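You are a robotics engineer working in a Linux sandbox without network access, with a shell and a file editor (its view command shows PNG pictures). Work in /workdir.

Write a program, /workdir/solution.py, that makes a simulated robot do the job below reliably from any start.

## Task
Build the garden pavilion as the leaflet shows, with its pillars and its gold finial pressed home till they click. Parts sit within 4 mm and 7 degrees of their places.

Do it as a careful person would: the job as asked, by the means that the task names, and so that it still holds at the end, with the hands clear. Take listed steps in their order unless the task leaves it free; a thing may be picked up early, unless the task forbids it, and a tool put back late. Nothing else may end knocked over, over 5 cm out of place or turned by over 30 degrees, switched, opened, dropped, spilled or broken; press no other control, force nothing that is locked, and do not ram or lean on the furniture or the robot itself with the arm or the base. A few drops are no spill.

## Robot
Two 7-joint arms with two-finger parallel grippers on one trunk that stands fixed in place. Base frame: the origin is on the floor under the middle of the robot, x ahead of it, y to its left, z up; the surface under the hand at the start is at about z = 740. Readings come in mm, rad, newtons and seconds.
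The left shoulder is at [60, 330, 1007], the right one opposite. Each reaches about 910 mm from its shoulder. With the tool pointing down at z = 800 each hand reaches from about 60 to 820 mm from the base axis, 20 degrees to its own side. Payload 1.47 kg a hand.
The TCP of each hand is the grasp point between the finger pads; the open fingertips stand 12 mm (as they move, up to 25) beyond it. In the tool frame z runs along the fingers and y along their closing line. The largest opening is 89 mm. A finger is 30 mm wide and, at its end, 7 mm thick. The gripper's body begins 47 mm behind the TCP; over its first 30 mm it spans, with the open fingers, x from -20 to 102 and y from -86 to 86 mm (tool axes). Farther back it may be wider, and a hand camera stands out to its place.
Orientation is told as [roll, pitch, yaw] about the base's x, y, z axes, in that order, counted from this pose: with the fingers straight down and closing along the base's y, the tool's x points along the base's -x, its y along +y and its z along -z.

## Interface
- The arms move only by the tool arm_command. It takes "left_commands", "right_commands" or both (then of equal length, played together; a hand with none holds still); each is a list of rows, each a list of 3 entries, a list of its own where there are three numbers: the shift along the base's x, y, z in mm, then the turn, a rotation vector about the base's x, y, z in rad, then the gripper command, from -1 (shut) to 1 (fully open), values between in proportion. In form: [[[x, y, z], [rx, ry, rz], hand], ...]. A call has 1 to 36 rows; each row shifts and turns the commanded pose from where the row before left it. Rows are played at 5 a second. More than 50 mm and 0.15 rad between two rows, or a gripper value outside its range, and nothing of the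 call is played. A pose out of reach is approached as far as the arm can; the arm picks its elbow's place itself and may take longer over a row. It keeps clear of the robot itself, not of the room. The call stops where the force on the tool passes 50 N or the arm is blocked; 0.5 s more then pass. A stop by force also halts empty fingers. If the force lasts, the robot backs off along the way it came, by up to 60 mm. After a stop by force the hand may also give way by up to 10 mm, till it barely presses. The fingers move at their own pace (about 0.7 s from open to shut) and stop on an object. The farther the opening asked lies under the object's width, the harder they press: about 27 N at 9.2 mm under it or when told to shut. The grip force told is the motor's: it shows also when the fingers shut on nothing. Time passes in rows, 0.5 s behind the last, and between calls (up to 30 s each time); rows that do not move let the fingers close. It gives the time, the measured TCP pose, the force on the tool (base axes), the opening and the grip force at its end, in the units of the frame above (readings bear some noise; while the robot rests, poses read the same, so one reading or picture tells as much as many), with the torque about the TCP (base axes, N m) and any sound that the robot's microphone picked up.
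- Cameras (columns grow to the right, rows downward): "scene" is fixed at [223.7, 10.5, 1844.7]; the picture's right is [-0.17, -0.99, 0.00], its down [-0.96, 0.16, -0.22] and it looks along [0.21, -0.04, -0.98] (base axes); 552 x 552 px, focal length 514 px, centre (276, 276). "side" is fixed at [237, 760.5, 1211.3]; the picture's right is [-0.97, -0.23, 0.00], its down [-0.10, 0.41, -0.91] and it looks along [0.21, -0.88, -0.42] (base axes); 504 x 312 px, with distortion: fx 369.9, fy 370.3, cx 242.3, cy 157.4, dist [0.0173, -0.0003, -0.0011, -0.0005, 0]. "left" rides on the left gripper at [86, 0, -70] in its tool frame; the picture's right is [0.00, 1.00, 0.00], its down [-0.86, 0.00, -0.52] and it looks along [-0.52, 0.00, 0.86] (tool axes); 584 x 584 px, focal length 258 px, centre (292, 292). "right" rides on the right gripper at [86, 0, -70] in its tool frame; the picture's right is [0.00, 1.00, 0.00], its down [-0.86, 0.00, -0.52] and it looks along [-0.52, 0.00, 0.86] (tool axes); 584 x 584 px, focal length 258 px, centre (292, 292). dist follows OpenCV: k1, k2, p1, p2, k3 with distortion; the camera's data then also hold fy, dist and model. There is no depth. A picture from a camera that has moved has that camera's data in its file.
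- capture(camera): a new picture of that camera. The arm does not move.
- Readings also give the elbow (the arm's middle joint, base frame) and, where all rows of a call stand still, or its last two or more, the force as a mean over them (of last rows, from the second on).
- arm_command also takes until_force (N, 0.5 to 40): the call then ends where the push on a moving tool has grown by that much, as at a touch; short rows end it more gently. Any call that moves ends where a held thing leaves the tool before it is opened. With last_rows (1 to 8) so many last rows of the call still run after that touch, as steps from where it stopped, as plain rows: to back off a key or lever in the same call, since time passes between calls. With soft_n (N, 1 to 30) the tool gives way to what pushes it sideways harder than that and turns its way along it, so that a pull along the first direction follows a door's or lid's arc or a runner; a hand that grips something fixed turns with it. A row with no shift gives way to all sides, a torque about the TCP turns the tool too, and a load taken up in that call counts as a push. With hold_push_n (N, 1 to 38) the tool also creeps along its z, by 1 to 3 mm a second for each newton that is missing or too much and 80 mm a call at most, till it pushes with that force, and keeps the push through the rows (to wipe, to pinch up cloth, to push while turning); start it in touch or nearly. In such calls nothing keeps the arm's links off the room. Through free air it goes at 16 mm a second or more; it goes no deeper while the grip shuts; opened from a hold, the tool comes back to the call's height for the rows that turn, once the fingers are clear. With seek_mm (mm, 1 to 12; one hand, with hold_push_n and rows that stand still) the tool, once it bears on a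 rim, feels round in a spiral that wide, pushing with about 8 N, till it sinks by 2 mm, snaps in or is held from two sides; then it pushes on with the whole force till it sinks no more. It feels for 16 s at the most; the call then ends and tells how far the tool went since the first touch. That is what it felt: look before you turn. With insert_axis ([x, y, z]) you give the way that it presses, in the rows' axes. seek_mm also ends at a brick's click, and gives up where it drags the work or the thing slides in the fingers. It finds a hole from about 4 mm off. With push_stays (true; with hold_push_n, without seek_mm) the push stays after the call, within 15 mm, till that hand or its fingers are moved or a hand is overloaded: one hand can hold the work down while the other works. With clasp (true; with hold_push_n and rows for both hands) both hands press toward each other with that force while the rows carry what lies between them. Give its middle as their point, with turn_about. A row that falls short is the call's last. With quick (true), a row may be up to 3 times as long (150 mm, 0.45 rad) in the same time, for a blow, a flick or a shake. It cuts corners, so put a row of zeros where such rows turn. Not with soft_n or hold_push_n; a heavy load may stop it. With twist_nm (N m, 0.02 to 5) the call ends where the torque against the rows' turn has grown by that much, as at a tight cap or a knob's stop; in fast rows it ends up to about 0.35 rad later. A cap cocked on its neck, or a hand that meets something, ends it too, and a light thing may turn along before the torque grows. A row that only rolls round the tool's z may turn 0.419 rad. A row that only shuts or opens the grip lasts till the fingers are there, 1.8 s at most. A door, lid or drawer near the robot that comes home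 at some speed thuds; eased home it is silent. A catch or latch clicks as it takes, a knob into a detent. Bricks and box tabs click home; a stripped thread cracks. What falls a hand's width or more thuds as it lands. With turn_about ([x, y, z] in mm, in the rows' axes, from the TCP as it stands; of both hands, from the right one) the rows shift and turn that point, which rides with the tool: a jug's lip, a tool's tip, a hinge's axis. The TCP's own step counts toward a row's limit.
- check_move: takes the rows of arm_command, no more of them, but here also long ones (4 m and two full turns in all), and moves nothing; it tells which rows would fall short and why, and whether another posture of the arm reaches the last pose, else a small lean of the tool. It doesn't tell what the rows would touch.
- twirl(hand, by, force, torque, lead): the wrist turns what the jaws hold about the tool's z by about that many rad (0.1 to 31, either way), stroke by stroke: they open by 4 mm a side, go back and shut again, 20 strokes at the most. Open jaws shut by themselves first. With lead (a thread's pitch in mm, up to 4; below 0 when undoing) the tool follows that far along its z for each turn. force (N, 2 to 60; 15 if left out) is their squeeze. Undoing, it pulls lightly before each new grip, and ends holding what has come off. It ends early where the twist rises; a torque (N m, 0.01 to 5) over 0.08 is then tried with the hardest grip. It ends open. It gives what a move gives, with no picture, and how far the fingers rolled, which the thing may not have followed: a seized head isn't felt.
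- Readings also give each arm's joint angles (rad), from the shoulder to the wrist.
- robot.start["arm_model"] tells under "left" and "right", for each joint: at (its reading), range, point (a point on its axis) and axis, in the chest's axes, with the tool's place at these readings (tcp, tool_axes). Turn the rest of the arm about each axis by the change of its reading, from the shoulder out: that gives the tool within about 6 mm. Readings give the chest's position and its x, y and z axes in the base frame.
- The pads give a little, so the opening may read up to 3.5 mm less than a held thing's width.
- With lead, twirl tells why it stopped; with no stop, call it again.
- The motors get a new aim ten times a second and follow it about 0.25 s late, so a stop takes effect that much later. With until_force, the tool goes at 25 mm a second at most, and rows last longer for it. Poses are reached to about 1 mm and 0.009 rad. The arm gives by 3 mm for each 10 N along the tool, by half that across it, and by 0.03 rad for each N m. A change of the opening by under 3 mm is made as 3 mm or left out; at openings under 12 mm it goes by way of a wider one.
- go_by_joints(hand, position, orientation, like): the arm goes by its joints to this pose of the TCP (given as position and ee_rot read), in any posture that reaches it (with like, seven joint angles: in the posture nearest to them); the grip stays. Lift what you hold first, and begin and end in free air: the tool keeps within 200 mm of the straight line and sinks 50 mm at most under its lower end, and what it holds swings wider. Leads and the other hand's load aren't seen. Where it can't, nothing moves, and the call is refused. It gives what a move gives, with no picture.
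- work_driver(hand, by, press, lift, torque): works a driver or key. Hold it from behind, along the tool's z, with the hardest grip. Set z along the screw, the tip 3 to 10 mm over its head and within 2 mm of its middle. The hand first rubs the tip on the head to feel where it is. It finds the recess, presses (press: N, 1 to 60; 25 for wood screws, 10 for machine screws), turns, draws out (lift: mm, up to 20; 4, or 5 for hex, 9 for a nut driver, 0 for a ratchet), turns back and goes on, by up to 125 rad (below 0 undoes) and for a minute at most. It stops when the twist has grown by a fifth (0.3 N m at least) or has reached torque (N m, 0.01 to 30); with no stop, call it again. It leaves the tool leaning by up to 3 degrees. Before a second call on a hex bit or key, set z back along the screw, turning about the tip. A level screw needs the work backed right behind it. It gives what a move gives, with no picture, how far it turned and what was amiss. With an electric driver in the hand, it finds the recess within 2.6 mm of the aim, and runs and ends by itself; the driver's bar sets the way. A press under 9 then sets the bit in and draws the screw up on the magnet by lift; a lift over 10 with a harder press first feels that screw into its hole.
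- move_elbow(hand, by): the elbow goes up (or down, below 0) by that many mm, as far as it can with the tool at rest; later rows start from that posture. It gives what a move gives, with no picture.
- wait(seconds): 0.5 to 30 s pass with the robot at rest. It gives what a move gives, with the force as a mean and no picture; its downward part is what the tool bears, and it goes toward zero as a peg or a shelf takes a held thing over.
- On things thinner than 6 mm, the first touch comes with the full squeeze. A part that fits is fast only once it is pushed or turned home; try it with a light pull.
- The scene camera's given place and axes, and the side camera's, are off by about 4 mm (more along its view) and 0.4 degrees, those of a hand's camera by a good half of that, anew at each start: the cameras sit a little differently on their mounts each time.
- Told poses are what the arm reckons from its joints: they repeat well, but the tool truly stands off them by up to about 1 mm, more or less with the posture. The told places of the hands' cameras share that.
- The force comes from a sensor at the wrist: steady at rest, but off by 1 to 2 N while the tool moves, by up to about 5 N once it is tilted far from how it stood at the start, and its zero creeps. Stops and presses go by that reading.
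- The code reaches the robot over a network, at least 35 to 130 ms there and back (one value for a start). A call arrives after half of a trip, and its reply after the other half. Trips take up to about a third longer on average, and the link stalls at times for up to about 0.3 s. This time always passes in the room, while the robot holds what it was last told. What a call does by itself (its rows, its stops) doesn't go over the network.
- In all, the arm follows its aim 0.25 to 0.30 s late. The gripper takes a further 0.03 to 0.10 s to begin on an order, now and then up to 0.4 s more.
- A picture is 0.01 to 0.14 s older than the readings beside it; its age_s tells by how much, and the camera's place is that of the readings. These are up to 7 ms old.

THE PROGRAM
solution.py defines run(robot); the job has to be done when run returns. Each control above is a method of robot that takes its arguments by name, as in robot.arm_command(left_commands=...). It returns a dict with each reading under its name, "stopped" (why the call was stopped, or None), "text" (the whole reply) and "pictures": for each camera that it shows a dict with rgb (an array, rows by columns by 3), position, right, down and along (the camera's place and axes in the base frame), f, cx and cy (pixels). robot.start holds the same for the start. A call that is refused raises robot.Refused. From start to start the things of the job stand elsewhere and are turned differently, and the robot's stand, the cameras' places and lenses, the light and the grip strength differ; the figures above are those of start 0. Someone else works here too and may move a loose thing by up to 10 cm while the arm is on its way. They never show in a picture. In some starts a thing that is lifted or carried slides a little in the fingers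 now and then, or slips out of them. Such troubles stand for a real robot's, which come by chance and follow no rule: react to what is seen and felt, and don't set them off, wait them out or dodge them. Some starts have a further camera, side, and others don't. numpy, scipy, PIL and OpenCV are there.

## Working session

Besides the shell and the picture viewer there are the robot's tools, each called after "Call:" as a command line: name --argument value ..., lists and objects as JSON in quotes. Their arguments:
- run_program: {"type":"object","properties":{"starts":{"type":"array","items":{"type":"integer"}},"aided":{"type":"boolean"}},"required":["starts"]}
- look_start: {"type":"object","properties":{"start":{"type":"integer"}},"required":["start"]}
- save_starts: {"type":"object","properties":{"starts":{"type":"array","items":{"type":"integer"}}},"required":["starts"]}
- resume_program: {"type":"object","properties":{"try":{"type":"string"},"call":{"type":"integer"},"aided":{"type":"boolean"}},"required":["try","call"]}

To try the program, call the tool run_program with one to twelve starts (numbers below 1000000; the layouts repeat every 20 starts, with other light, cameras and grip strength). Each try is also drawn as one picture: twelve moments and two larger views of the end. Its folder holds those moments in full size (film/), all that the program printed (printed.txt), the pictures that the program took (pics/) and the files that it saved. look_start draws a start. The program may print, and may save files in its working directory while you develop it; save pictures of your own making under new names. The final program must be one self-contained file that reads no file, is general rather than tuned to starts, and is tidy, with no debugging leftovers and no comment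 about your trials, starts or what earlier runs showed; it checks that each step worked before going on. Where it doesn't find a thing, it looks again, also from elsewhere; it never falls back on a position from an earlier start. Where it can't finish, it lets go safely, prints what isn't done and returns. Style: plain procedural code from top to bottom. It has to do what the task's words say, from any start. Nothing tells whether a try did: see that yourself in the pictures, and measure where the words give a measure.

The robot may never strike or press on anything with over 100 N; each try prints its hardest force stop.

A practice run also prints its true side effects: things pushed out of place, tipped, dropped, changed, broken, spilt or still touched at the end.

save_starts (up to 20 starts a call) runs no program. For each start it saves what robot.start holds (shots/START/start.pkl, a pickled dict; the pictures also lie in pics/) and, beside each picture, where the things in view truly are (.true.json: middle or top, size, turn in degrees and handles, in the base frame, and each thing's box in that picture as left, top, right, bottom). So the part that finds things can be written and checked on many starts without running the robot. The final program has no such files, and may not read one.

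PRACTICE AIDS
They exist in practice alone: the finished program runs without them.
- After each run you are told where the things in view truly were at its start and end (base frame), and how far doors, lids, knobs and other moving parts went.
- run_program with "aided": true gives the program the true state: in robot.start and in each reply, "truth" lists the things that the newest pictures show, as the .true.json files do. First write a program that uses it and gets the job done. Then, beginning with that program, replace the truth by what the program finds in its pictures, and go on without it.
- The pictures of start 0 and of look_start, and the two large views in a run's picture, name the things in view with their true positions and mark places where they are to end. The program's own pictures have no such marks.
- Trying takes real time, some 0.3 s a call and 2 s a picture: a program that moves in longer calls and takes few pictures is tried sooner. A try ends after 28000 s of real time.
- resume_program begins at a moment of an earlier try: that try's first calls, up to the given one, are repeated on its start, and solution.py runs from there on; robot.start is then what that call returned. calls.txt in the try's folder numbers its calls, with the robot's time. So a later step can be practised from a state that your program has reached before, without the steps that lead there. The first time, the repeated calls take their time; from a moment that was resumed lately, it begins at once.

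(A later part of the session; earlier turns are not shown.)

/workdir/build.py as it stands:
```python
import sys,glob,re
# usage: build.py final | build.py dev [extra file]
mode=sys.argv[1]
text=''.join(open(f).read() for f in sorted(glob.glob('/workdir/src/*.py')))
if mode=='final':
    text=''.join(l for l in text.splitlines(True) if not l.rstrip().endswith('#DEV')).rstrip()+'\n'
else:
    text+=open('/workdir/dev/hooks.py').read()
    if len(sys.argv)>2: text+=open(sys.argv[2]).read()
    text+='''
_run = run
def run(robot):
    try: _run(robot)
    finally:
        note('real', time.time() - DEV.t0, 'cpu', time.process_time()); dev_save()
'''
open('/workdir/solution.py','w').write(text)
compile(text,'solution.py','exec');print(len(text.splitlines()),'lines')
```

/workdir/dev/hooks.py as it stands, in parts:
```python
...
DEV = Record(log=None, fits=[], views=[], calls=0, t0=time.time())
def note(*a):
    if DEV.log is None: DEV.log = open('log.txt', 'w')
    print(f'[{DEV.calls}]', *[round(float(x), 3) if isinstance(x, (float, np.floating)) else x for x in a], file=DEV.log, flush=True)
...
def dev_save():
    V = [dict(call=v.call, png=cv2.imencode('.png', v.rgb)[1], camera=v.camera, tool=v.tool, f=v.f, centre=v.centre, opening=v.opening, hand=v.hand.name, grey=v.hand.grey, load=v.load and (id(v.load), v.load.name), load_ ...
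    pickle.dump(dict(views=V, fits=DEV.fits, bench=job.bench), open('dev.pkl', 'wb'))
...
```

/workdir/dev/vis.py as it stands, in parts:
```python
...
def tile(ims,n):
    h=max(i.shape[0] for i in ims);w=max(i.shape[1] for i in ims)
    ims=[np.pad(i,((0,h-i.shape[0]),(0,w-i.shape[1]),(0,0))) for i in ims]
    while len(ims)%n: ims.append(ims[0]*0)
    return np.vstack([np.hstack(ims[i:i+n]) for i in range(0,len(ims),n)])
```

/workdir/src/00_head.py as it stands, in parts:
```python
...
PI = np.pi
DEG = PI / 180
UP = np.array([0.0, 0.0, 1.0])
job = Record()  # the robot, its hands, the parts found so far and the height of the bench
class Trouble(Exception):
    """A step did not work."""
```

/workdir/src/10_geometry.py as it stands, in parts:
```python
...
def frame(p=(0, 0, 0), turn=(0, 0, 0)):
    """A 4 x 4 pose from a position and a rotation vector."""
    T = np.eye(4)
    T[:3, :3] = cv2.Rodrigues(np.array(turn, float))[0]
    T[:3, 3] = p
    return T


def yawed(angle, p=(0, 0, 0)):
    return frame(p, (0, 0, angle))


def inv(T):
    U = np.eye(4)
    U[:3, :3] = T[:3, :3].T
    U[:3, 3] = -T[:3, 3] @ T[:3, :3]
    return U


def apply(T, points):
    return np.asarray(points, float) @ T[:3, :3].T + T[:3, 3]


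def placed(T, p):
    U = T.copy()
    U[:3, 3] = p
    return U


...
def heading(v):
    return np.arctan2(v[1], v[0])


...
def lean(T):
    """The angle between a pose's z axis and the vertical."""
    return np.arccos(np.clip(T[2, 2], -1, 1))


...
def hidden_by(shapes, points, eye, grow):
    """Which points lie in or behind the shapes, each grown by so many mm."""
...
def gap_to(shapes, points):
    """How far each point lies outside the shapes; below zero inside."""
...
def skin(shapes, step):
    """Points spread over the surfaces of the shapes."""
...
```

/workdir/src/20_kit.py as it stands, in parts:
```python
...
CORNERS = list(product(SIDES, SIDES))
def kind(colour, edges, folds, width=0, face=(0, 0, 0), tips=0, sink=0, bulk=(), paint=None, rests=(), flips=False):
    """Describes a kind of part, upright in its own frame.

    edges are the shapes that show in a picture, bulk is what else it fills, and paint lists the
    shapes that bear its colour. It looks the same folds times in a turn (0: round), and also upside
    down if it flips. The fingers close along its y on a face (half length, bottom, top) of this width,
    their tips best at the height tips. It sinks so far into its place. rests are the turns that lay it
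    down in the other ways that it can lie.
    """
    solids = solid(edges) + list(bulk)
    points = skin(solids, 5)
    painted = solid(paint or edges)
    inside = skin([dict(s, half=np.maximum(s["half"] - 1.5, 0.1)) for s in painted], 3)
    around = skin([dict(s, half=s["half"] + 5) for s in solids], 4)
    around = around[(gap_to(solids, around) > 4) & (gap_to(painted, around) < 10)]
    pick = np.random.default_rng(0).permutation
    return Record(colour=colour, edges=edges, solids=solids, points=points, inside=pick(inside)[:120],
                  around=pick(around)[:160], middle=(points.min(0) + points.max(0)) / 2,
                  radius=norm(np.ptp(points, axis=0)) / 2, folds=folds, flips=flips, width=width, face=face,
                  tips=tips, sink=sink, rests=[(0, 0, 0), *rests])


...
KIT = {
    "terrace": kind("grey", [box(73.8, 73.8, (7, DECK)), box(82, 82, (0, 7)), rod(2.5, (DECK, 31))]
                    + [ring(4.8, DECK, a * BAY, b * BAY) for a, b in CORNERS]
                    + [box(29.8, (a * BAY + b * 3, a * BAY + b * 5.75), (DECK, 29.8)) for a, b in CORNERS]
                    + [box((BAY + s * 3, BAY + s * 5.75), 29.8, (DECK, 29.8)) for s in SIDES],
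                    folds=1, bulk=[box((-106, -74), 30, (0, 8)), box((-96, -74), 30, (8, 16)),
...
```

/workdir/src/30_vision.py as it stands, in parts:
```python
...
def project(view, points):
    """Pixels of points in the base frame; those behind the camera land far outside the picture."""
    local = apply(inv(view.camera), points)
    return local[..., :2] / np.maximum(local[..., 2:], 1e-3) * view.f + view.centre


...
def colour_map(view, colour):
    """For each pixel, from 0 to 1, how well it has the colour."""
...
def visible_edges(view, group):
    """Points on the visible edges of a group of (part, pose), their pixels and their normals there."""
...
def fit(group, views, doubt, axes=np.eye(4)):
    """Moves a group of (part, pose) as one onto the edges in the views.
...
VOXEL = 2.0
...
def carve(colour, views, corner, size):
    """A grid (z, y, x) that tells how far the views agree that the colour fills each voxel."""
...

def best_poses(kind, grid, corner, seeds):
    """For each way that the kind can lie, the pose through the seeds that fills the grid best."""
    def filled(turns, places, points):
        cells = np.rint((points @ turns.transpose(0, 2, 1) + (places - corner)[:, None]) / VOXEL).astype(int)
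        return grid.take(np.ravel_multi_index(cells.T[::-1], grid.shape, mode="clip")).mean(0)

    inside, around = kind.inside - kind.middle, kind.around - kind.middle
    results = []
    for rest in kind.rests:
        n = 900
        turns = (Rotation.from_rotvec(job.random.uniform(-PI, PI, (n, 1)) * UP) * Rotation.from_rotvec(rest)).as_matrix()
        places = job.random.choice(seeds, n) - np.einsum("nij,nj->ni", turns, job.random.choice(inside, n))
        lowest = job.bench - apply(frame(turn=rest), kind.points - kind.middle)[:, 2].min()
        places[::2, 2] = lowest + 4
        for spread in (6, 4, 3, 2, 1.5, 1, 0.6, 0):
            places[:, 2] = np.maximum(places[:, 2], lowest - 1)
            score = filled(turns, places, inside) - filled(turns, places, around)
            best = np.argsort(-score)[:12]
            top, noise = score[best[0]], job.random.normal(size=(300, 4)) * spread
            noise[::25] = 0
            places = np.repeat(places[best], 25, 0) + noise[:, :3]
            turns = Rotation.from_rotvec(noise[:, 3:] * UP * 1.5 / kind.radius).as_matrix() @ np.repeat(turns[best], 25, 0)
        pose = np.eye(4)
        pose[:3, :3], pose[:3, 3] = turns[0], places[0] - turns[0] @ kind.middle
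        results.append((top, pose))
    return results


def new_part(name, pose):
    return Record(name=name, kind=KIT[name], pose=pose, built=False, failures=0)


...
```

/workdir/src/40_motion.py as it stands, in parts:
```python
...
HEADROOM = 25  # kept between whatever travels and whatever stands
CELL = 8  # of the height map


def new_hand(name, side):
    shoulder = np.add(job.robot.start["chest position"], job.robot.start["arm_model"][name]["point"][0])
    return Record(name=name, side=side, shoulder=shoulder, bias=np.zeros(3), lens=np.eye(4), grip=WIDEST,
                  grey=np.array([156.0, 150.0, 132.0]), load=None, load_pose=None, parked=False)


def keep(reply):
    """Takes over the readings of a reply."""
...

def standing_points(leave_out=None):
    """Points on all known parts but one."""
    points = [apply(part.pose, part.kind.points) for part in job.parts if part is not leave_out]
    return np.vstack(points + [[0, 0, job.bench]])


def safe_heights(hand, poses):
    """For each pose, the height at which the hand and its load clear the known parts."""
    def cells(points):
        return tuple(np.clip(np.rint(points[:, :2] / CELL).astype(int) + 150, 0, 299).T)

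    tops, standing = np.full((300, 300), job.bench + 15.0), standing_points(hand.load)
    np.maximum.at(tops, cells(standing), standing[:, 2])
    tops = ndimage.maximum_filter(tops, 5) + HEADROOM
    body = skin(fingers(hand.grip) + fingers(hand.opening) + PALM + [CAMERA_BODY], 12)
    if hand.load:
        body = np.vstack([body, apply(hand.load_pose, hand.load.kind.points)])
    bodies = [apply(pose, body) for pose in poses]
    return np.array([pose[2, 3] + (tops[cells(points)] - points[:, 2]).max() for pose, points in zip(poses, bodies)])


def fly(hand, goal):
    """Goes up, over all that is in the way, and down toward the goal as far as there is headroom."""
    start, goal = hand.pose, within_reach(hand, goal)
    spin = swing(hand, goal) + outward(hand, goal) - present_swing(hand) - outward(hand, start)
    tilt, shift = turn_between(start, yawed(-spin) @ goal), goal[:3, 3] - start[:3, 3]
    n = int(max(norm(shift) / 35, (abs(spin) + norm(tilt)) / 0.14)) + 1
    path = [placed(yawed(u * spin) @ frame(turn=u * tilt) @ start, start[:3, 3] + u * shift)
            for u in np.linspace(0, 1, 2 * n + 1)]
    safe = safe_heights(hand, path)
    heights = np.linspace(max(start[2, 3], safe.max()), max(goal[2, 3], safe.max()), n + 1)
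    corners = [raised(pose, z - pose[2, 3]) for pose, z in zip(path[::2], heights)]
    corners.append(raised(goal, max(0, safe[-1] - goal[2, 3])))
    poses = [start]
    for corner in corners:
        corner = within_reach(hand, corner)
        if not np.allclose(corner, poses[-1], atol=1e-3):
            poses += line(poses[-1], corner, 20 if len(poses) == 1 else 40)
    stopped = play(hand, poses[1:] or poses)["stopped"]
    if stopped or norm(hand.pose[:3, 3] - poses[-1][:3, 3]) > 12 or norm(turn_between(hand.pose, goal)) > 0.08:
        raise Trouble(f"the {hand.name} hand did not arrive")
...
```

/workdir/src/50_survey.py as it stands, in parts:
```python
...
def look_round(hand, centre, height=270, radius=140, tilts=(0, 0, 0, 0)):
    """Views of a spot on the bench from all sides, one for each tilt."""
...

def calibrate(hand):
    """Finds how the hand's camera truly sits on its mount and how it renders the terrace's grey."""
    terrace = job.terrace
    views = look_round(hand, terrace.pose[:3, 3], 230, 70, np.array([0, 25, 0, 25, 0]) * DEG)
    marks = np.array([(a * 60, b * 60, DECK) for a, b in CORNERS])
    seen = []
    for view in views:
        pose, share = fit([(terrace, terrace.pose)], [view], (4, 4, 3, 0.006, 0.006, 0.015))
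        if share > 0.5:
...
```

```bash
cd /workdir; cat runs/007_start2/log.txt | cut -c1-220
cat > dev/load.py <<'EOF'
import sys,glob,pickle
sys.path.insert(0,'/workdir/dev')
from vis import tile
for f in sorted(glob.glob('/workdir/src/*.py'))+['/workdir/dev/hooks.py']: exec(compile(open(f).read(),f,'exec'))
DEV.log=sys.stdout
job.random=np.random.default_rng(0);job.parts=[];job.bench=740.
def rundir(n): return glob.glob(f'/workdir/runs/{int(n):03d}_*')[0]
def load(n):
    D=pickle.load(open(rundir(n)+'/dev.pkl','rb'));job.bench=D['bench'];return D
def view(D,i,cam=None):
    v=D['views'][i];rgb=cv2.imdecode(v['png'],1)
    ld=v['load'] and new_part(v['load'][1],v['tool']@v['load_pose'])
    return Record(index=i,call=v['call'],rgb=rgb,light=(rgb.astype('f')/255)**2.2,camera=v['camera'],tool=v['tool'],f=v['f'],centre=v['centre'],opening=v['opening'],hand=Record(name=v['hand'],grey=v['grey']),load=ld,load_pose=v['load_pose'],maps={},free=None)
def draw(v,group,size=500,half=None,centre=None,col=(0,255,255),gam=0.8):
    P=np.vstack([project(v,apply(T,p.kind.points)) for p,T in group]).clip(0,583) if group else np.array([[0,0],[583,583]])
    c=(P.min(0)+P.max(0))/2 if centre is None else np.array(centre,float)
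    h=half or np.ptp(P,axis=0).max()/2+12;s=size/(2*h)
    M=np.array([[s,0,-(c[0]-h)*s],[0,s,-(c[1]-h)*s]])
    im=cv2.warpAffine(v.rgb[:,:,::-1],M,(size,size),flags=cv2.INTER_CUBIC);im=(255*(im/255.)**gam).astype('uint8')
    if group:
        for u in visible_edges(v,group)[1]:
            q=M@np.r_[u,1];cv2.circle(im,(int(q[0]*8),int(q[1]*8)),6 if s>2 else 2,col,-1,cv2.LINE_AA,3)
    cv2.putText(im,f'v{v.index} c{v.call}',(2,12),0,.4,(255,255,255),1)
    return im
def refit_setup(D,k):
    F=D['fits'][k];ps={i:new_part(n,T) for i,n,T in F['parts']};job.parts=list(ps.values())
    group=[(ps.get(i) or new_part(n,T),T) for i,n,T in F['group']]
    V=[view(D,i) for i in F['views']]
    for v,i in zip(V,F['views']):
        if v.load: v.load=ps.get(D['views'][i]['load'][0],v.load)
    return F,group,V
def moved(group,result): M=result@inv(group[0][1]);return [(p,M@T) for p,T in group]
def save(ims,n,name='a'): cv2.imwrite(f'/workdir/pics/{name}.png',tile(ims,n))
EOF
cat > /tmp/a.py <<'EOF'
from dev.load import *
D=load(7);ims=[]
for k,F in enumerate(D['fits']):
    F,g,V=refit_setup(D,k);print(k,F['views'],F['share'],F['result'][:3,3],heading(F['result'][:3,0])/DEG)
    if F['share']>.42: ims+= [draw(v,moved(g,F['result']),400) for v in V[:1]]
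save(ims,3)
EOF
PYTHONPATH=. python3 /tmp/a.py
```

```text
[1]     . l 29  t 6.5 [ 330.7  540.6 1029.8] err [ 0.7  0.6 -0.2] [-4. -2.  0.] F [0. 0. 0.] w 88.9 j [-0.4 -0.5 -0.2  2.3 -0.1  1.3  0.1]  
[2]     . r 6  t 8.3 [ 418.1  -40.8 1049.5] err [-0.6  0.1 -0.3] [-1.  3. -1.] F [-0.3 -0.1 -0.1] w 88.9 j [ 0.5 -0.1  0.2  1.9  0.   1.3 -2.2]  
[4]     . r 12  t 11.5 [ 495.5    2.5 1050.3] err [0.1 0.2 0.5] [-3.  4.  2.] F [-0.1 -0.2  0. ] w 88.9 j [ 0.5  0.2  0.2  1.5 -0.   1.4 -0.7]  
[6]     . r 12  t 14.7 [ 544.   -71.4 1050.5] err [0.9 0.4 0.7] [-3.  4.  3.] F [-0.2  0.1 -0.1] w 88.9 j [ 0.5  0.2 -0.   1.5  0.   1.4  0.7]  
[8]     . r 12  t 17.9 [ 472.1 -123.1 1049.4] err [ 0.2  0.6 -0.4] [-3. -2. -2.] F [-0.2  0.2 -0.2] w 88.9 j [ 0.5 -0.1 -0.1  1.9 -0.   1.3  2.2]  
[9]   guess terrace 0.27 0.02 [ 194.03 -451.14  816.44] 0
[9]   guess terrace 0.51 0.25 [ 853.12 -257.75  751.73] 1
[9]   guess terrace 0.42 0.47 [599.85 -77.88 746.96] 1
[9] found terrace 0.47 [599.85 -77.88 746.96] 1
[9]   guess terrace 0.42 0.46 [603.54 -79.07 749.32] 1
[9] found terrace 0.46 [603.54 -79.07 749.32] 1
[9]   guess terrace 0.42 0.37 [601.18 -79.2  749.47] 2
[10]     . r 8  t 24.0 [604.1 -63.3 899.6] err [ 0.2 -0.7 -0.2] [-1.  5.  3.] F [-0.2 -0.4 -0.4] w 88.9 j [ 0.6  0.5 -0.1  1.5  0.1  1.1  2.2]  
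[12]     . r 13  t 27.4 [533.8 -23.4 870.4] err [-0.6 -0.3  0.3] [ 4. -2.  3.] F [-0.8  0.5 -0.3] w 88.9 j [ 0.8  0.4 -0.1  1.9 -0.5  0.9  1.8]  
[14]     . r 13  t 30.8 [584.8 -84.5 900.3] err [-0.8  0.   0.5] [ 1. -2.  2.] F [-0.1  0.1 -0.1] w 88.9 j [ 0.3  0.4  0.2  1.7 -0.1  1.   0.1]  
[16]     . r 13  t 34.2 [ 600.8 -163.2  870. ] err [ 0.9 -0.  -0.2] [ 2. -6. -6.] F [0.6 0.2 0.3] w 88.9 j [-0.3  0.4  0.5  1.9  0.3  0.8 -1.6]  
[18]     . r 13  t 37.6 [614.6 -85.  900.4] err [ 0.4 -0.5  0.6] [-6. -3.  5.] F [-0.3  0.1  0. ] w 88.9 j [ 0.   0.6  0.5  1.5 -0.3  1.1 -2.1]  
[19] calibrated right [ 2.82 -4.51  6.54] [-1.18 -7.3   2.27] [-1.5  -1.4  -8.43] 1.001
[19] real 31.058 cpu 5.128Traceback (most recent call last):
  File "/tmp/a.py", line 1, in <module>
    from dev.load import *
  File "/workdir/dev/load.py", line 3, in <module>
    from vis import tile
  File "/workdir/dev/vis.py", line 1, in <module>
    import numpy as np, cv2
ModuleNotFoundError: No module named 'cv2'
```

View /workdir/pics/a.png

```text
The path /workdir/pics/a.png does not exist. Please provide a valid path.
```

```bash
cd /workdir && echo $PYTHONPATH; python3 - < /tmp/a.py
```

```text
0 [0, 1, 2, 3] 0.02002333360219685 [ 194.03 -451.14  816.44] 32.683603868225134
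1 [0, 1, 2, 3] 0.25346408127322206 [ 853.12 -257.75  751.73] 6.850803912408279
2 [0, 1, 2, 3] 0.466839227333307 [599.85 -77.88 746.96] 173.48775803537535
3 [0, 1, 2, 3] 0.46496961313374163 [603.54 -79.07 749.32] 174.61195573415648
4 [0, 1, 2, 3] 0.374788690820285 [601.18 -79.2  749.47] 174.2084079472546
5 [5] 0.6937094422515913 [599.95 -74.4  745.21] 173.72828797069064
6 [6] 0.6264232881113786 [600.61 -74.73 745.04] 173.63059776723037
7 [7] 0.6220966416890221 [599.42 -80.98 746.33] 173.38864356435403
8 [8] 0.563697139310084 [602.11 -77.06 747.05] 173.91495620818066
```

View /workdir/pics/a.png

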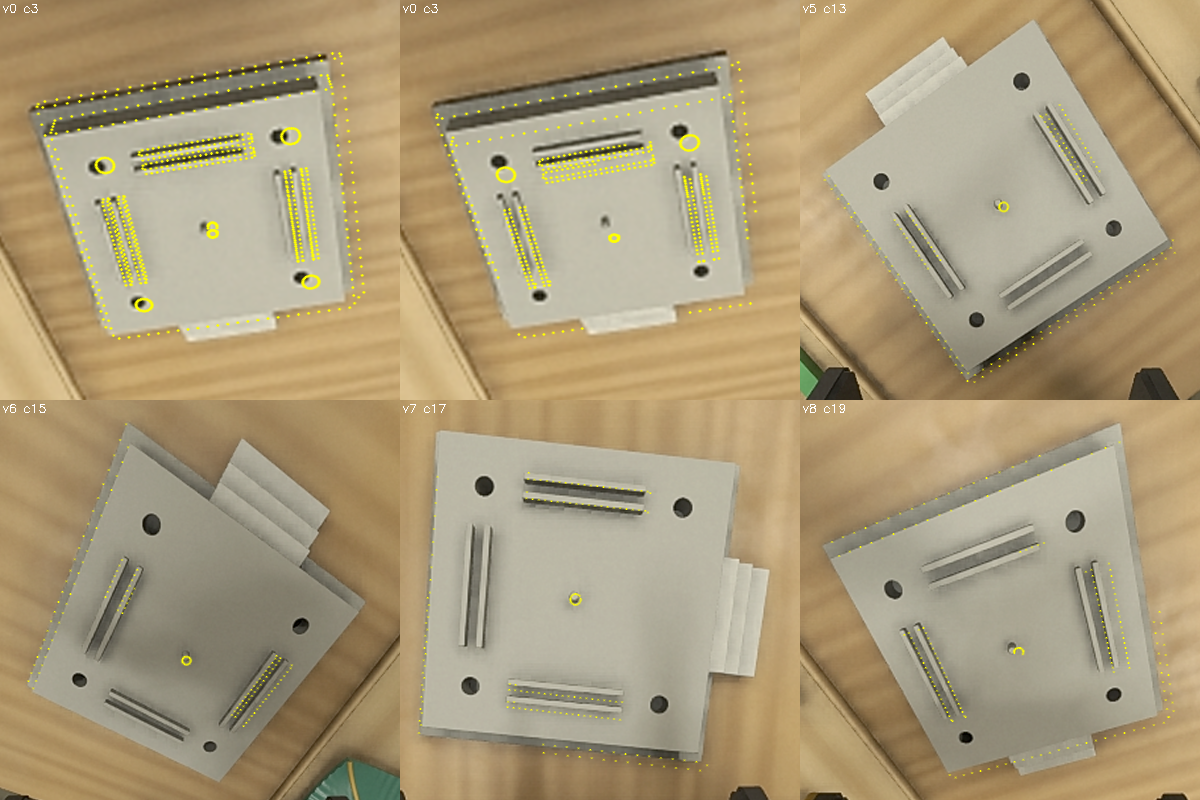

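```bash
cd /workdir && python3 - <<'EOF'
p='/workdir/src/30_vision.py';s=open(p).read()
i=s.index("def best_poses(")
s=s[:i]+'''def standing_points(leave_out=None):
    """Points on all known parts but one."""
    points = [apply(part.pose, part.kind.points) for part in job.parts if part is not leave_out]
    return np.vstack(points + [[0, 0, job.bench]])


def cells(points):
    """Where points lie in a height map."""
    return tuple(np.clip(np.rint(points[:, :2] / 8).astype(int) + 150, 0, 299).T)


def height_map(points, floor):
    tops = np.full((300, 300), float(floor))
    np.maximum.at(tops, cells(points), points[:, 2])
    return tops


def best_pose(kind, rest, grid, corner, seeds, ground):
    """The pose near the seeds, resting on the ground, that fills the grid best, and its score."""
    def filled(points):
        index = np.rint((points @ turns.transpose(0, 2, 1) + (places - corner)[:, None]) / VOXEL).astype(int)
        return grid.take(np.ravel_multi_index(index.T[::-1], grid.shape, mode="clip")).mean(0)

    lying = frame(turn=rest) @ frame(-kind.middle)
    inside, around, depth = apply(lying, kind.inside), apply(lying, kind.around), -apply(lying, kind.points)[:, 2].min()
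    yaws = job.random.uniform(-PI, PI, 1000)
    places = job.random.choice(seeds, 1000)
    places -= Rotation.from_rotvec(np.outer(yaws, UP)).apply(job.random.choice(inside, 1000))
    for spread in kind.radius / 5 * 0.62 ** np.arange(9):
        turns = Rotation.from_rotvec(np.outer(yaws, UP)).as_matrix()
        places[:, 2] = ground[cells(places)] + depth
        scores = filled(inside) - filled(around)
        best = np.argsort(-scores)[:12]
        result = yawed(yaws[best[0]], places[best[0]]) @ lying, scores[best[0]]
        noise = job.random.normal(size=(240, 3)) * spread
        noise[::20] = 0
        places, yaws = np.repeat(places[best], 20, 0) + noise, np.repeat(yaws[best], 20) + 2 * noise[:, 2] / kind.radius
    return result


def new_part(name, pose):
    return Record(name=name, kind=KIT[name], pose=pose, built=False, failures=0)


def middle_of(part):
    return apply(part.pose, part.kind.middle)


def guesses(names, views, centre, radius):
    """For each patch of colour round the centre, yields the likeliest (part, score) of these kinds.

    What is known by then, or has been guessed at twice, is left out of the patch for its next guess.
    """
    corner = np.array([centre[0] - radius, centre[1] - radius, job.bench - 6])
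    for colour in ("teal", "grey", "blue", "green", "red", "gold"):
        wanted = [name for name in names if KIT[name].colour == colour]
        if not wanted:
            continue
        grid = carve(colour, views, corner, [int(2 * radius / VOXEL)] * 2 + [56])
        ground = height_map(standing_points(views[0].load), job.bench + 4)
        full = np.argwhere(grid > 0.55)
        labels = ndimage.label(ndimage.binary_dilation(grid.max(0) > 0.55, iterations=2))[0][full[:, 1], full[:, 2]]
        for label in np.unique(labels):
            seeds = corner + VOXEL * full[labels == label][:, ::-1]
            enough, cleared = max(50, len(seeds) / 25), 0
            for _ in range(8):
                for part in job.parts[cleared:]:
                    margin = 14 if "roof" in part.name else 7 if part.kind.colour == colour else 3
                    seeds = seeds[gap_to(part.kind.solids, apply(inv(part.pose), seeds)) > margin]
                cleared = len(job.parts)
                if len(seeds) < enough:
                    break
                tried = [(name, *best_pose(KIT[name], rest, grid, corner, seeds, ground))
                         for name in wanted for rest in KIT[name].rests]
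                name, pose, top = max(tried, key=lambda entry: entry[2])
                if top < 0.15:
                    break
                yield [(new_part(name, pose), score) for name, pose, score in tried if score > 0.6 * top]
                seeds = seeds[gap_to(KIT[name].solids, apply(inv(pose), seeds)) > 3]


def overlaps(part):
    points = apply(part.pose, part.kind.inside)
    return any(np.mean(gap_to(other.kind.solids, apply(inv(other.pose), points)) < 1) > 0.25 for other in job.parts)


def find(names, views, centre, radius):
    """Adds to the known parts all others of these kinds that the views show round the centre."""
    for rivals in guesses(names, views, centre, radius):
        checked = []
        for part, score in rivals:
            if not overlaps(part):
                part.pose, share = fit([(part, part.pose)], views, (1.5, 1.5, 3, 0.015, 0.015, 0.04))
                note("  guess", part.name, round(score, 2), round(share, 2), part.pose[:3, 3], round(lean(part.pose) / DEG))  #DEV
                if share > 0.5:
                    checked.append((share + score / 2, part))
        if checked:
            job.parts.append(max(checked, key=lambda entry: entry[0])[1])
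            note("found", job.parts[-1].name, job.parts[-1].pose[:3, 3], round(lean(job.parts[-1].pose) / DEG))  #DEV


'''
open(p,'w').write(s)
p='/workdir/src/40_motion.py';s=open(p).read()
i=s.index("def standing_points");j=s.index("    body = skin(")
s=s[:i]+'''def safe_heights(hand, poses):
    """For each pose, the height at which the hand and its load clear the known parts."""
    tops = ndimage.maximum_filter(height_map(standing_points(hand.load), job.bench + 15), 5) + HEADROOM
'''+s[j:]
s=s.replace("CELL = 8  # of the height map\n","")
open(p,'w').write(s)
p='/workdir/src/50_survey.py';s=open(p).read()
s=s.replace('''def calibrate(hand):''','''def building():
    """The terrace and what is built on it, as (part, pose)."""
    return [(part, part.pose) for part in job.parts if part.built]


def move_building(pose):
    motion = pose @ inv(job.terrace.pose)
    for part, _ in building():
        part.pose = motion @ part.pose


def find_terrace(hand, spots):
    """Looks round the spots, one after the other, till the terrace is seen."""
    for spot in spots:
        views = look_round(hand, spot, 380, 150)
        known, job.parts = job.parts, [part for part in job.parts if not part.built]
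        rough = [rivals[0] for rivals in guesses(["terrace"], views, spot, 320)]
        job.parts, tried = known, []
        for (guess, _), quarter in product(sorted(rough, key=lambda entry: -entry[1])[:4], range(4)):
            motion = placed(guess.pose, [*guess.pose[:2, 3], job.bench]) @ yawed(quarter * PI / 2) @ inv(job.terrace.pose)
            group = [(part, motion @ pose) for part, pose in building()]
            share = np.mean([fit(group, [view], (4, 4, 2, 0.003, 0.003, 0.03))[1] for view in views[::2]])
            tried.append((share, group[0][1]))
            note("  terrace?", share, group[0][1][:3, 3], heading(group[0][1][:3, 0]) / DEG)  #DEV
        share, pose = max(tried, key=lambda entry: entry[0], default=(0, None))
        if share > 0.55:
            return move_building(pose)
    raise Trouble("the terrace is not to be seen")


def calibrate(hand):''')
open(p,'w').write(s)
EOF
cat > /tmp/a.py <<'EOF'
from dev.load import *
import dev.load as L
D=load(7);job.bench=740
V=[view(D,i) for i in range(4)]
L.look_round=lambda *a:V
job.terrace=new_part('terrace',frame((480,-60,740)));job.terrace.built=True;job.parts=[job.terrace]
t=time.time();find_terrace(None,[(480,-60)]);print(time.time()-t)
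EOF
python3 /tmp/a.py
```

```text
[0]   terrace? 0.147 [ 861.2  -265.16  740.  ] 13.617
[0]   terrace? 0.145 [ 861.2  -265.16  740.  ] 103.617
[0]   terrace? 0.143 [ 861.2  -265.16  740.  ] -166.383
[0]   terrace? 0.146 [ 861.2  -265.16  740.  ] -76.383
[0]   terrace? 0.143 [ 861.15 -265.15  740.  ] 13.885
[0]   terrace? 0.152 [ 861.15 -265.15  740.  ] 103.885
[0]   terrace? 0.138 [ 861.15 -265.15  740.  ] -166.115
[0]   terrace? 0.149 [ 861.15 -265.15  740.  ] -76.115
[0]   terrace? 0.135 [ 859.21 -265.94  740.  ] 14.697
[0]   terrace? 0.158 [ 859.21 -265.94  740.  ] 104.697
[0]   terrace? 0.143 [ 859.21 -265.94  740.  ] -165.303
[0]   terrace? 0.148 [ 859.21 -265.94  740.  ] -75.303
[0]   terrace? 0.13 [ 859.02 -265.08  740.  ] 13.914
[0]   terrace? 0.148 [ 859.02 -265.08  740.  ] 103.914
[0]   terrace? 0.143 [ 859.02 -265.08  740.  ] -166.086
[0]   terrace? 0.157 [ 859.02 -265.08  740.  ] -76.086Traceback (most recent call last):
  File "/tmp/a.py", line 7, in <module>
    t=time.time();find_terrace(None,[(480,-60)]);print(time.time()-t)
                  ~~~~~~~~~~~~^^^^^^^^^^^^^^^^^^
  File "/workdir/src/50_survey.py", line 44, in find_terrace
    raise Trouble("the terrace is not to be seen")
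dev.load.Trouble: the terrace is not to be seen
```

```bash
cd /workdir && python3 - <<'EOF'
p='/workdir/src/30_vision.py';s=open(p).read()
s=s.replace('''    inside, around, depth = apply(lying, kind.inside), apply(lying, kind.around), -apply(lying, kind.points)[:, 2].min()
''','''    eyes = np.array([(a, b, 3) for a, b in CORNERS]) @ lying[:3, :3] * 1e4
    always_on_it = np.all([hidden_by(kind.painted, kind.around, eye, 0) | hidden_by(kind.painted, kind.around, -eye, 0)
                           for eye in eyes], axis=0)
    inside, around = apply(lying, kind.inside), apply(lying, kind.around[~always_on_it][:160])
    depth = -apply(lying, kind.points)[:, 2].min()
''')
i=s.index("def guesses(");j=s.index("def overlaps")
s=s[:i]+'''def guesses(names, views, centre, radius):
    """Yields, for each unexplained patch of colour round the centre, the (part, score) that may be there."""
    def erased(seeds, part, margin):
        near = gap_to(part.kind.solids, apply(inv(part.pose), corner + VOXEL * seeds)) < margin
        grid[tuple(seeds[near].T[::-1])] = 0
        return seeds[~near]

    corner = np.array([centre[0] - radius, centre[1] - radius, job.bench - 6])
    for colour in ("teal", "grey", "blue", "green", "red", "gold"):
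        wanted = [name for name in names if KIT[name].colour == colour]
        if not wanted:
            continue
        grid = carve(colour, views, corner, [int(2 * radius / VOXEL)] * 2 + [56])
        ground = height_map(standing_points(views[0].load), job.bench + 4)
        full = np.argwhere(grid > 0.55)[:, ::-1]
        labels = ndimage.label(ndimage.binary_dilation(grid.max(0) > 0.55, iterations=2))[0][full[:, 1], full[:, 0]]
        for label in np.unique(labels):
            seeds, cleared = full[labels == label], 0
            for _ in range(8):
                for part in job.parts[cleared:]:
                    seeds = erased(seeds, part, 10 if "roof" in part.name else 7 if part.kind.colour == colour else 3)
                cleared = len(job.parts)
                if len(seeds) < 50:
                    break
                tried = [(new_part(name, pose), score) for name in wanted for pose, score in
                         (best_pose(KIT[name], rest, grid, corner, seeds, ground) for rest in KIT[name].rests)]
                likeliest, top = max(tried, key=lambda entry: entry[1])
                if top < 0.25:
                    break
                yield [(part, score) for part, score in tried if score > 0.6 * top]
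                seeds = erased(seeds, likeliest, 3)


'''+s[j:]
s=s.replace("places = job.random.choice(seeds, 1000)","places = corner + VOXEL * job.random.choice(seeds, 1000)")
open(p,'w').write(s)
p='/workdir/src/20_kit.py';s=open(p).read()
s=s.replace("around=pick(around)[:160],","painted=painted, around=pick(around)[:1000],")
open(p,'w').write(s)
EOF
python3 /tmp/a.py
```

```text
[0]   terrace? 0.857 [603.74 -74.85 740.  ] 173.21
[0]   terrace? 0.703 [603.74 -74.85 740.  ] -96.79
[0]   terrace? 0.718 [603.74 -74.85 740.  ] -6.79
[0]   terrace? 0.729 [603.74 -74.85 740.  ] 83.21
[0]   terrace? 0.859 [603.92 -74.76 740.  ] 173.3
[0]   terrace? 0.703 [603.92 -74.76 740.  ] -96.7
[0]   terrace? 0.718 [603.92 -74.76 740.  ] -6.7
[0]   terrace? 0.729 [603.92 -74.76 740.  ] 83.3
[0]   terrace? 0.858 [602.88 -74.72 740.  ] 173.203
[0]   terrace? 0.703 [602.88 -74.72 740.  ] -96.797
[0]   terrace? 0.719 [602.88 -74.72 740.  ] -6.797
[0]   terrace? 0.729 [602.88 -74.72 740.  ] 83.203
[0]   terrace? 0.857 [603.21 -74.75 740.  ] 173.275
[0]   terrace? 0.703 [603.21 -74.75 740.  ] -96.725
[0]   terrace? 0.718 [603.21 -74.75 740.  ] -6.725
[0]   terrace? 0.728 [603.21 -74.75 740.  ] 83.275
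4.968202829360962
```

```bash
cd /workdir && cat > /tmp/b.py <<'EOF'
from dev.load import *
D=load(7);job.bench=740
V=[view(D,i) for i in range(4)]
ims=[cv2.resize(v.rgb[:,:,::-1],(320,320)) for v in V]+[cv2.resize((colour_map(v,'grey')*255).astype('uint8'),(320,320))[...,None].repeat(3,2) for v in V]
g=carve('grey',V,np.array([160,-380,734.]),[320,320,56])
ims+=[(g[k]*255).astype('uint8')[...,None].repeat(3,2) for k in (5,14,25,45)]
save(ims,4)
EOF
python3 /tmp/b.py
```

```text
(no output)
```

View /workdir/pics/a.png

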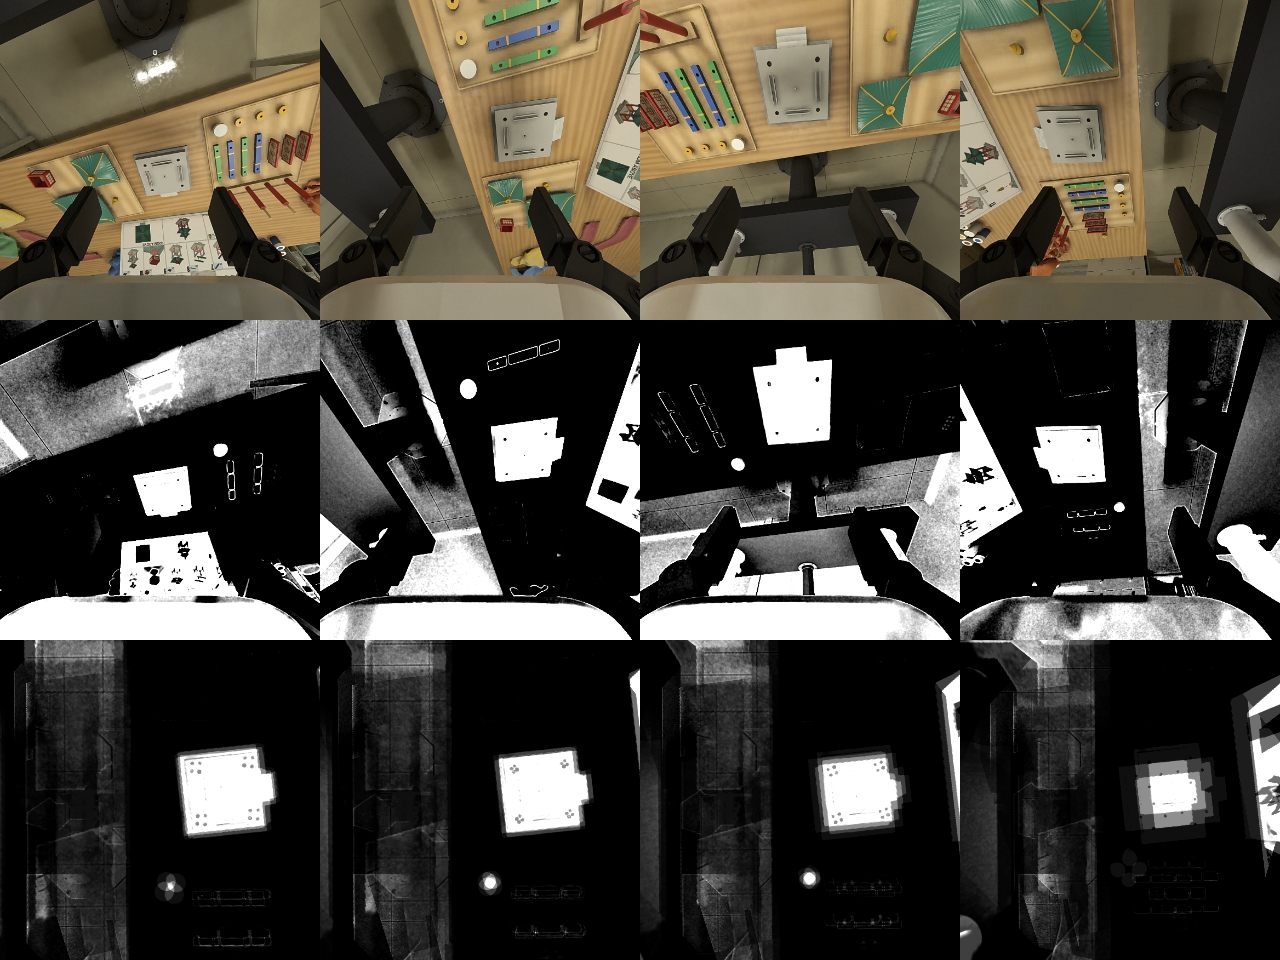

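```bash
cd /workdir && python3 - <<'EOF'
p='/workdir/src/30_vision.py';s=open(p).read()
i=s.index("def guesses(");j=s.index("def overlaps")
s=s[:i]+'''def guesses(names, views, centre, radius):
    """Yields, for each unexplained patch of their one colour round the centre, the (part, score) that may be there."""
    def erase(part, margin):
        local = apply(inv(part.pose), corner + VOXEL * full)
        near = np.flatnonzero(norm(local - part.kind.middle, axis=1) < part.kind.radius + margin)
        grid[tuple(full[near[gap_to(part.kind.solids, local[near]) < margin]].T[::-1])] = 0

    colour = KIT[names[0]].colour
    corner = np.array([centre[0] - radius, centre[1] - radius, job.bench - 6])
    grid = carve(colour, views, corner, [int(2 * radius / VOXEL)] * 2 + [56])
    ground = height_map(standing_points(views[0].load), job.bench + 4)
    full, erased = np.argwhere(grid > 0.5)[:, ::-1], 0
    labels = ndimage.label(ndimage.binary_dilation(grid.max(0) > 0.5, iterations=2))[0][full[:, 1], full[:, 0]]
    for label in np.unique(labels):
        seeds = full[labels == label]
        for _ in range(8):
            for part in job.parts[erased:]:
                erase(part, 10 if "roof" in part.name else 7 if part.kind.colour == colour else 3)
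            erased = len(job.parts)
            seeds = seeds[grid[tuple(seeds.T[::-1])] > 0]
            if len(seeds) < 50:
                break
            tried = [(new_part(name, pose), score) for name in names for pose, score in
                     (best_pose(KIT[name], rest, grid, corner, seeds, ground) for rest in KIT[name].rests)]
            likeliest, top = max(tried, key=lambda entry: entry[1])
            if top < 0.25:
                break
            yield [(part, score) for part, score in tried if score > 0.6 * top]
            erase(likeliest, 3)


'''+s[j:]
i=s.index("    for rivals in guesses(names")
s=s[:i]+'''    for colour in ("teal", "grey", "blue", "green", "red", "gold"):
        alike = [name for name in names if KIT[name].colour == colour]
        for rivals in guesses(alike, views, centre, radius) if alike else ():
            checked = []
            for part, score in rivals:
                if not overlaps(part):
                    part.pose, share = fit([(part, part.pose)], views, (1.5, 1.5, 3, 0.015, 0.015, 0.04))
                    note("  guess", part.name, round(score, 2), round(share, 2), part.pose[:3, 3], round(lean(part.pose) / DEG))  #DEV
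                    if share > 0.5:
                        checked.append((share + score / 2, part))
            if checked:
                job.parts.append(max(checked, key=lambda entry: entry[0])[1])
                note("found", job.parts[-1].name, job.parts[-1].pose[:3, 3], round(lean(job.parts[-1].pose) / DEG))  #DEV


'''
open(p,'w').write(s)
EOF
python3 /tmp/a.py
cat > dev/x_survey.py <<'EOF'
def run(robot):
    job.robot, job.parts, job.bench, job.random = robot, [], 740.0, np.random.default_rng(0)
    job.hands = left, right = new_hand("left", 1), new_hand("right", -1)
    keep(robot.start)
    centre = np.array([480, -60, 740.])
    job.terrace = new_part("terrace", frame(centre)); job.terrace.built = True; job.parts = [job.terrace]
    find_terrace(right, [centre])
    c = job.terrace.pose[:3, 3]
    calibrate(right)
    look_round(right, c + (-30, -285, 0))
    calibrate(left)
    look_round(left, c + (-30, 300, 0))
EOF
python3 build.py dev dev/x_survey.py
```

```text
[0]   terrace? 0.857 [602.03 -75.02 740.  ] 174.451
[0]   terrace? 0.703 [602.03 -75.02 740.  ] -95.549
[0]   terrace? 0.716 [602.03 -75.02 740.  ] -5.549
[0]   terrace? 0.728 [602.03 -75.02 740.  ] 84.451
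[0]   terrace? 0.139 [ 861.06 -264.12  740.  ] 10.637
[0]   terrace? 0.158 [ 861.06 -264.12  740.  ] 100.637
[0]   terrace? 0.136 [ 861.06 -264.12  740.  ] -169.363
[0]   terrace? 0.141 [ 861.06 -264.12  740.  ] -79.363
2.3399806022644043
874 lines
```

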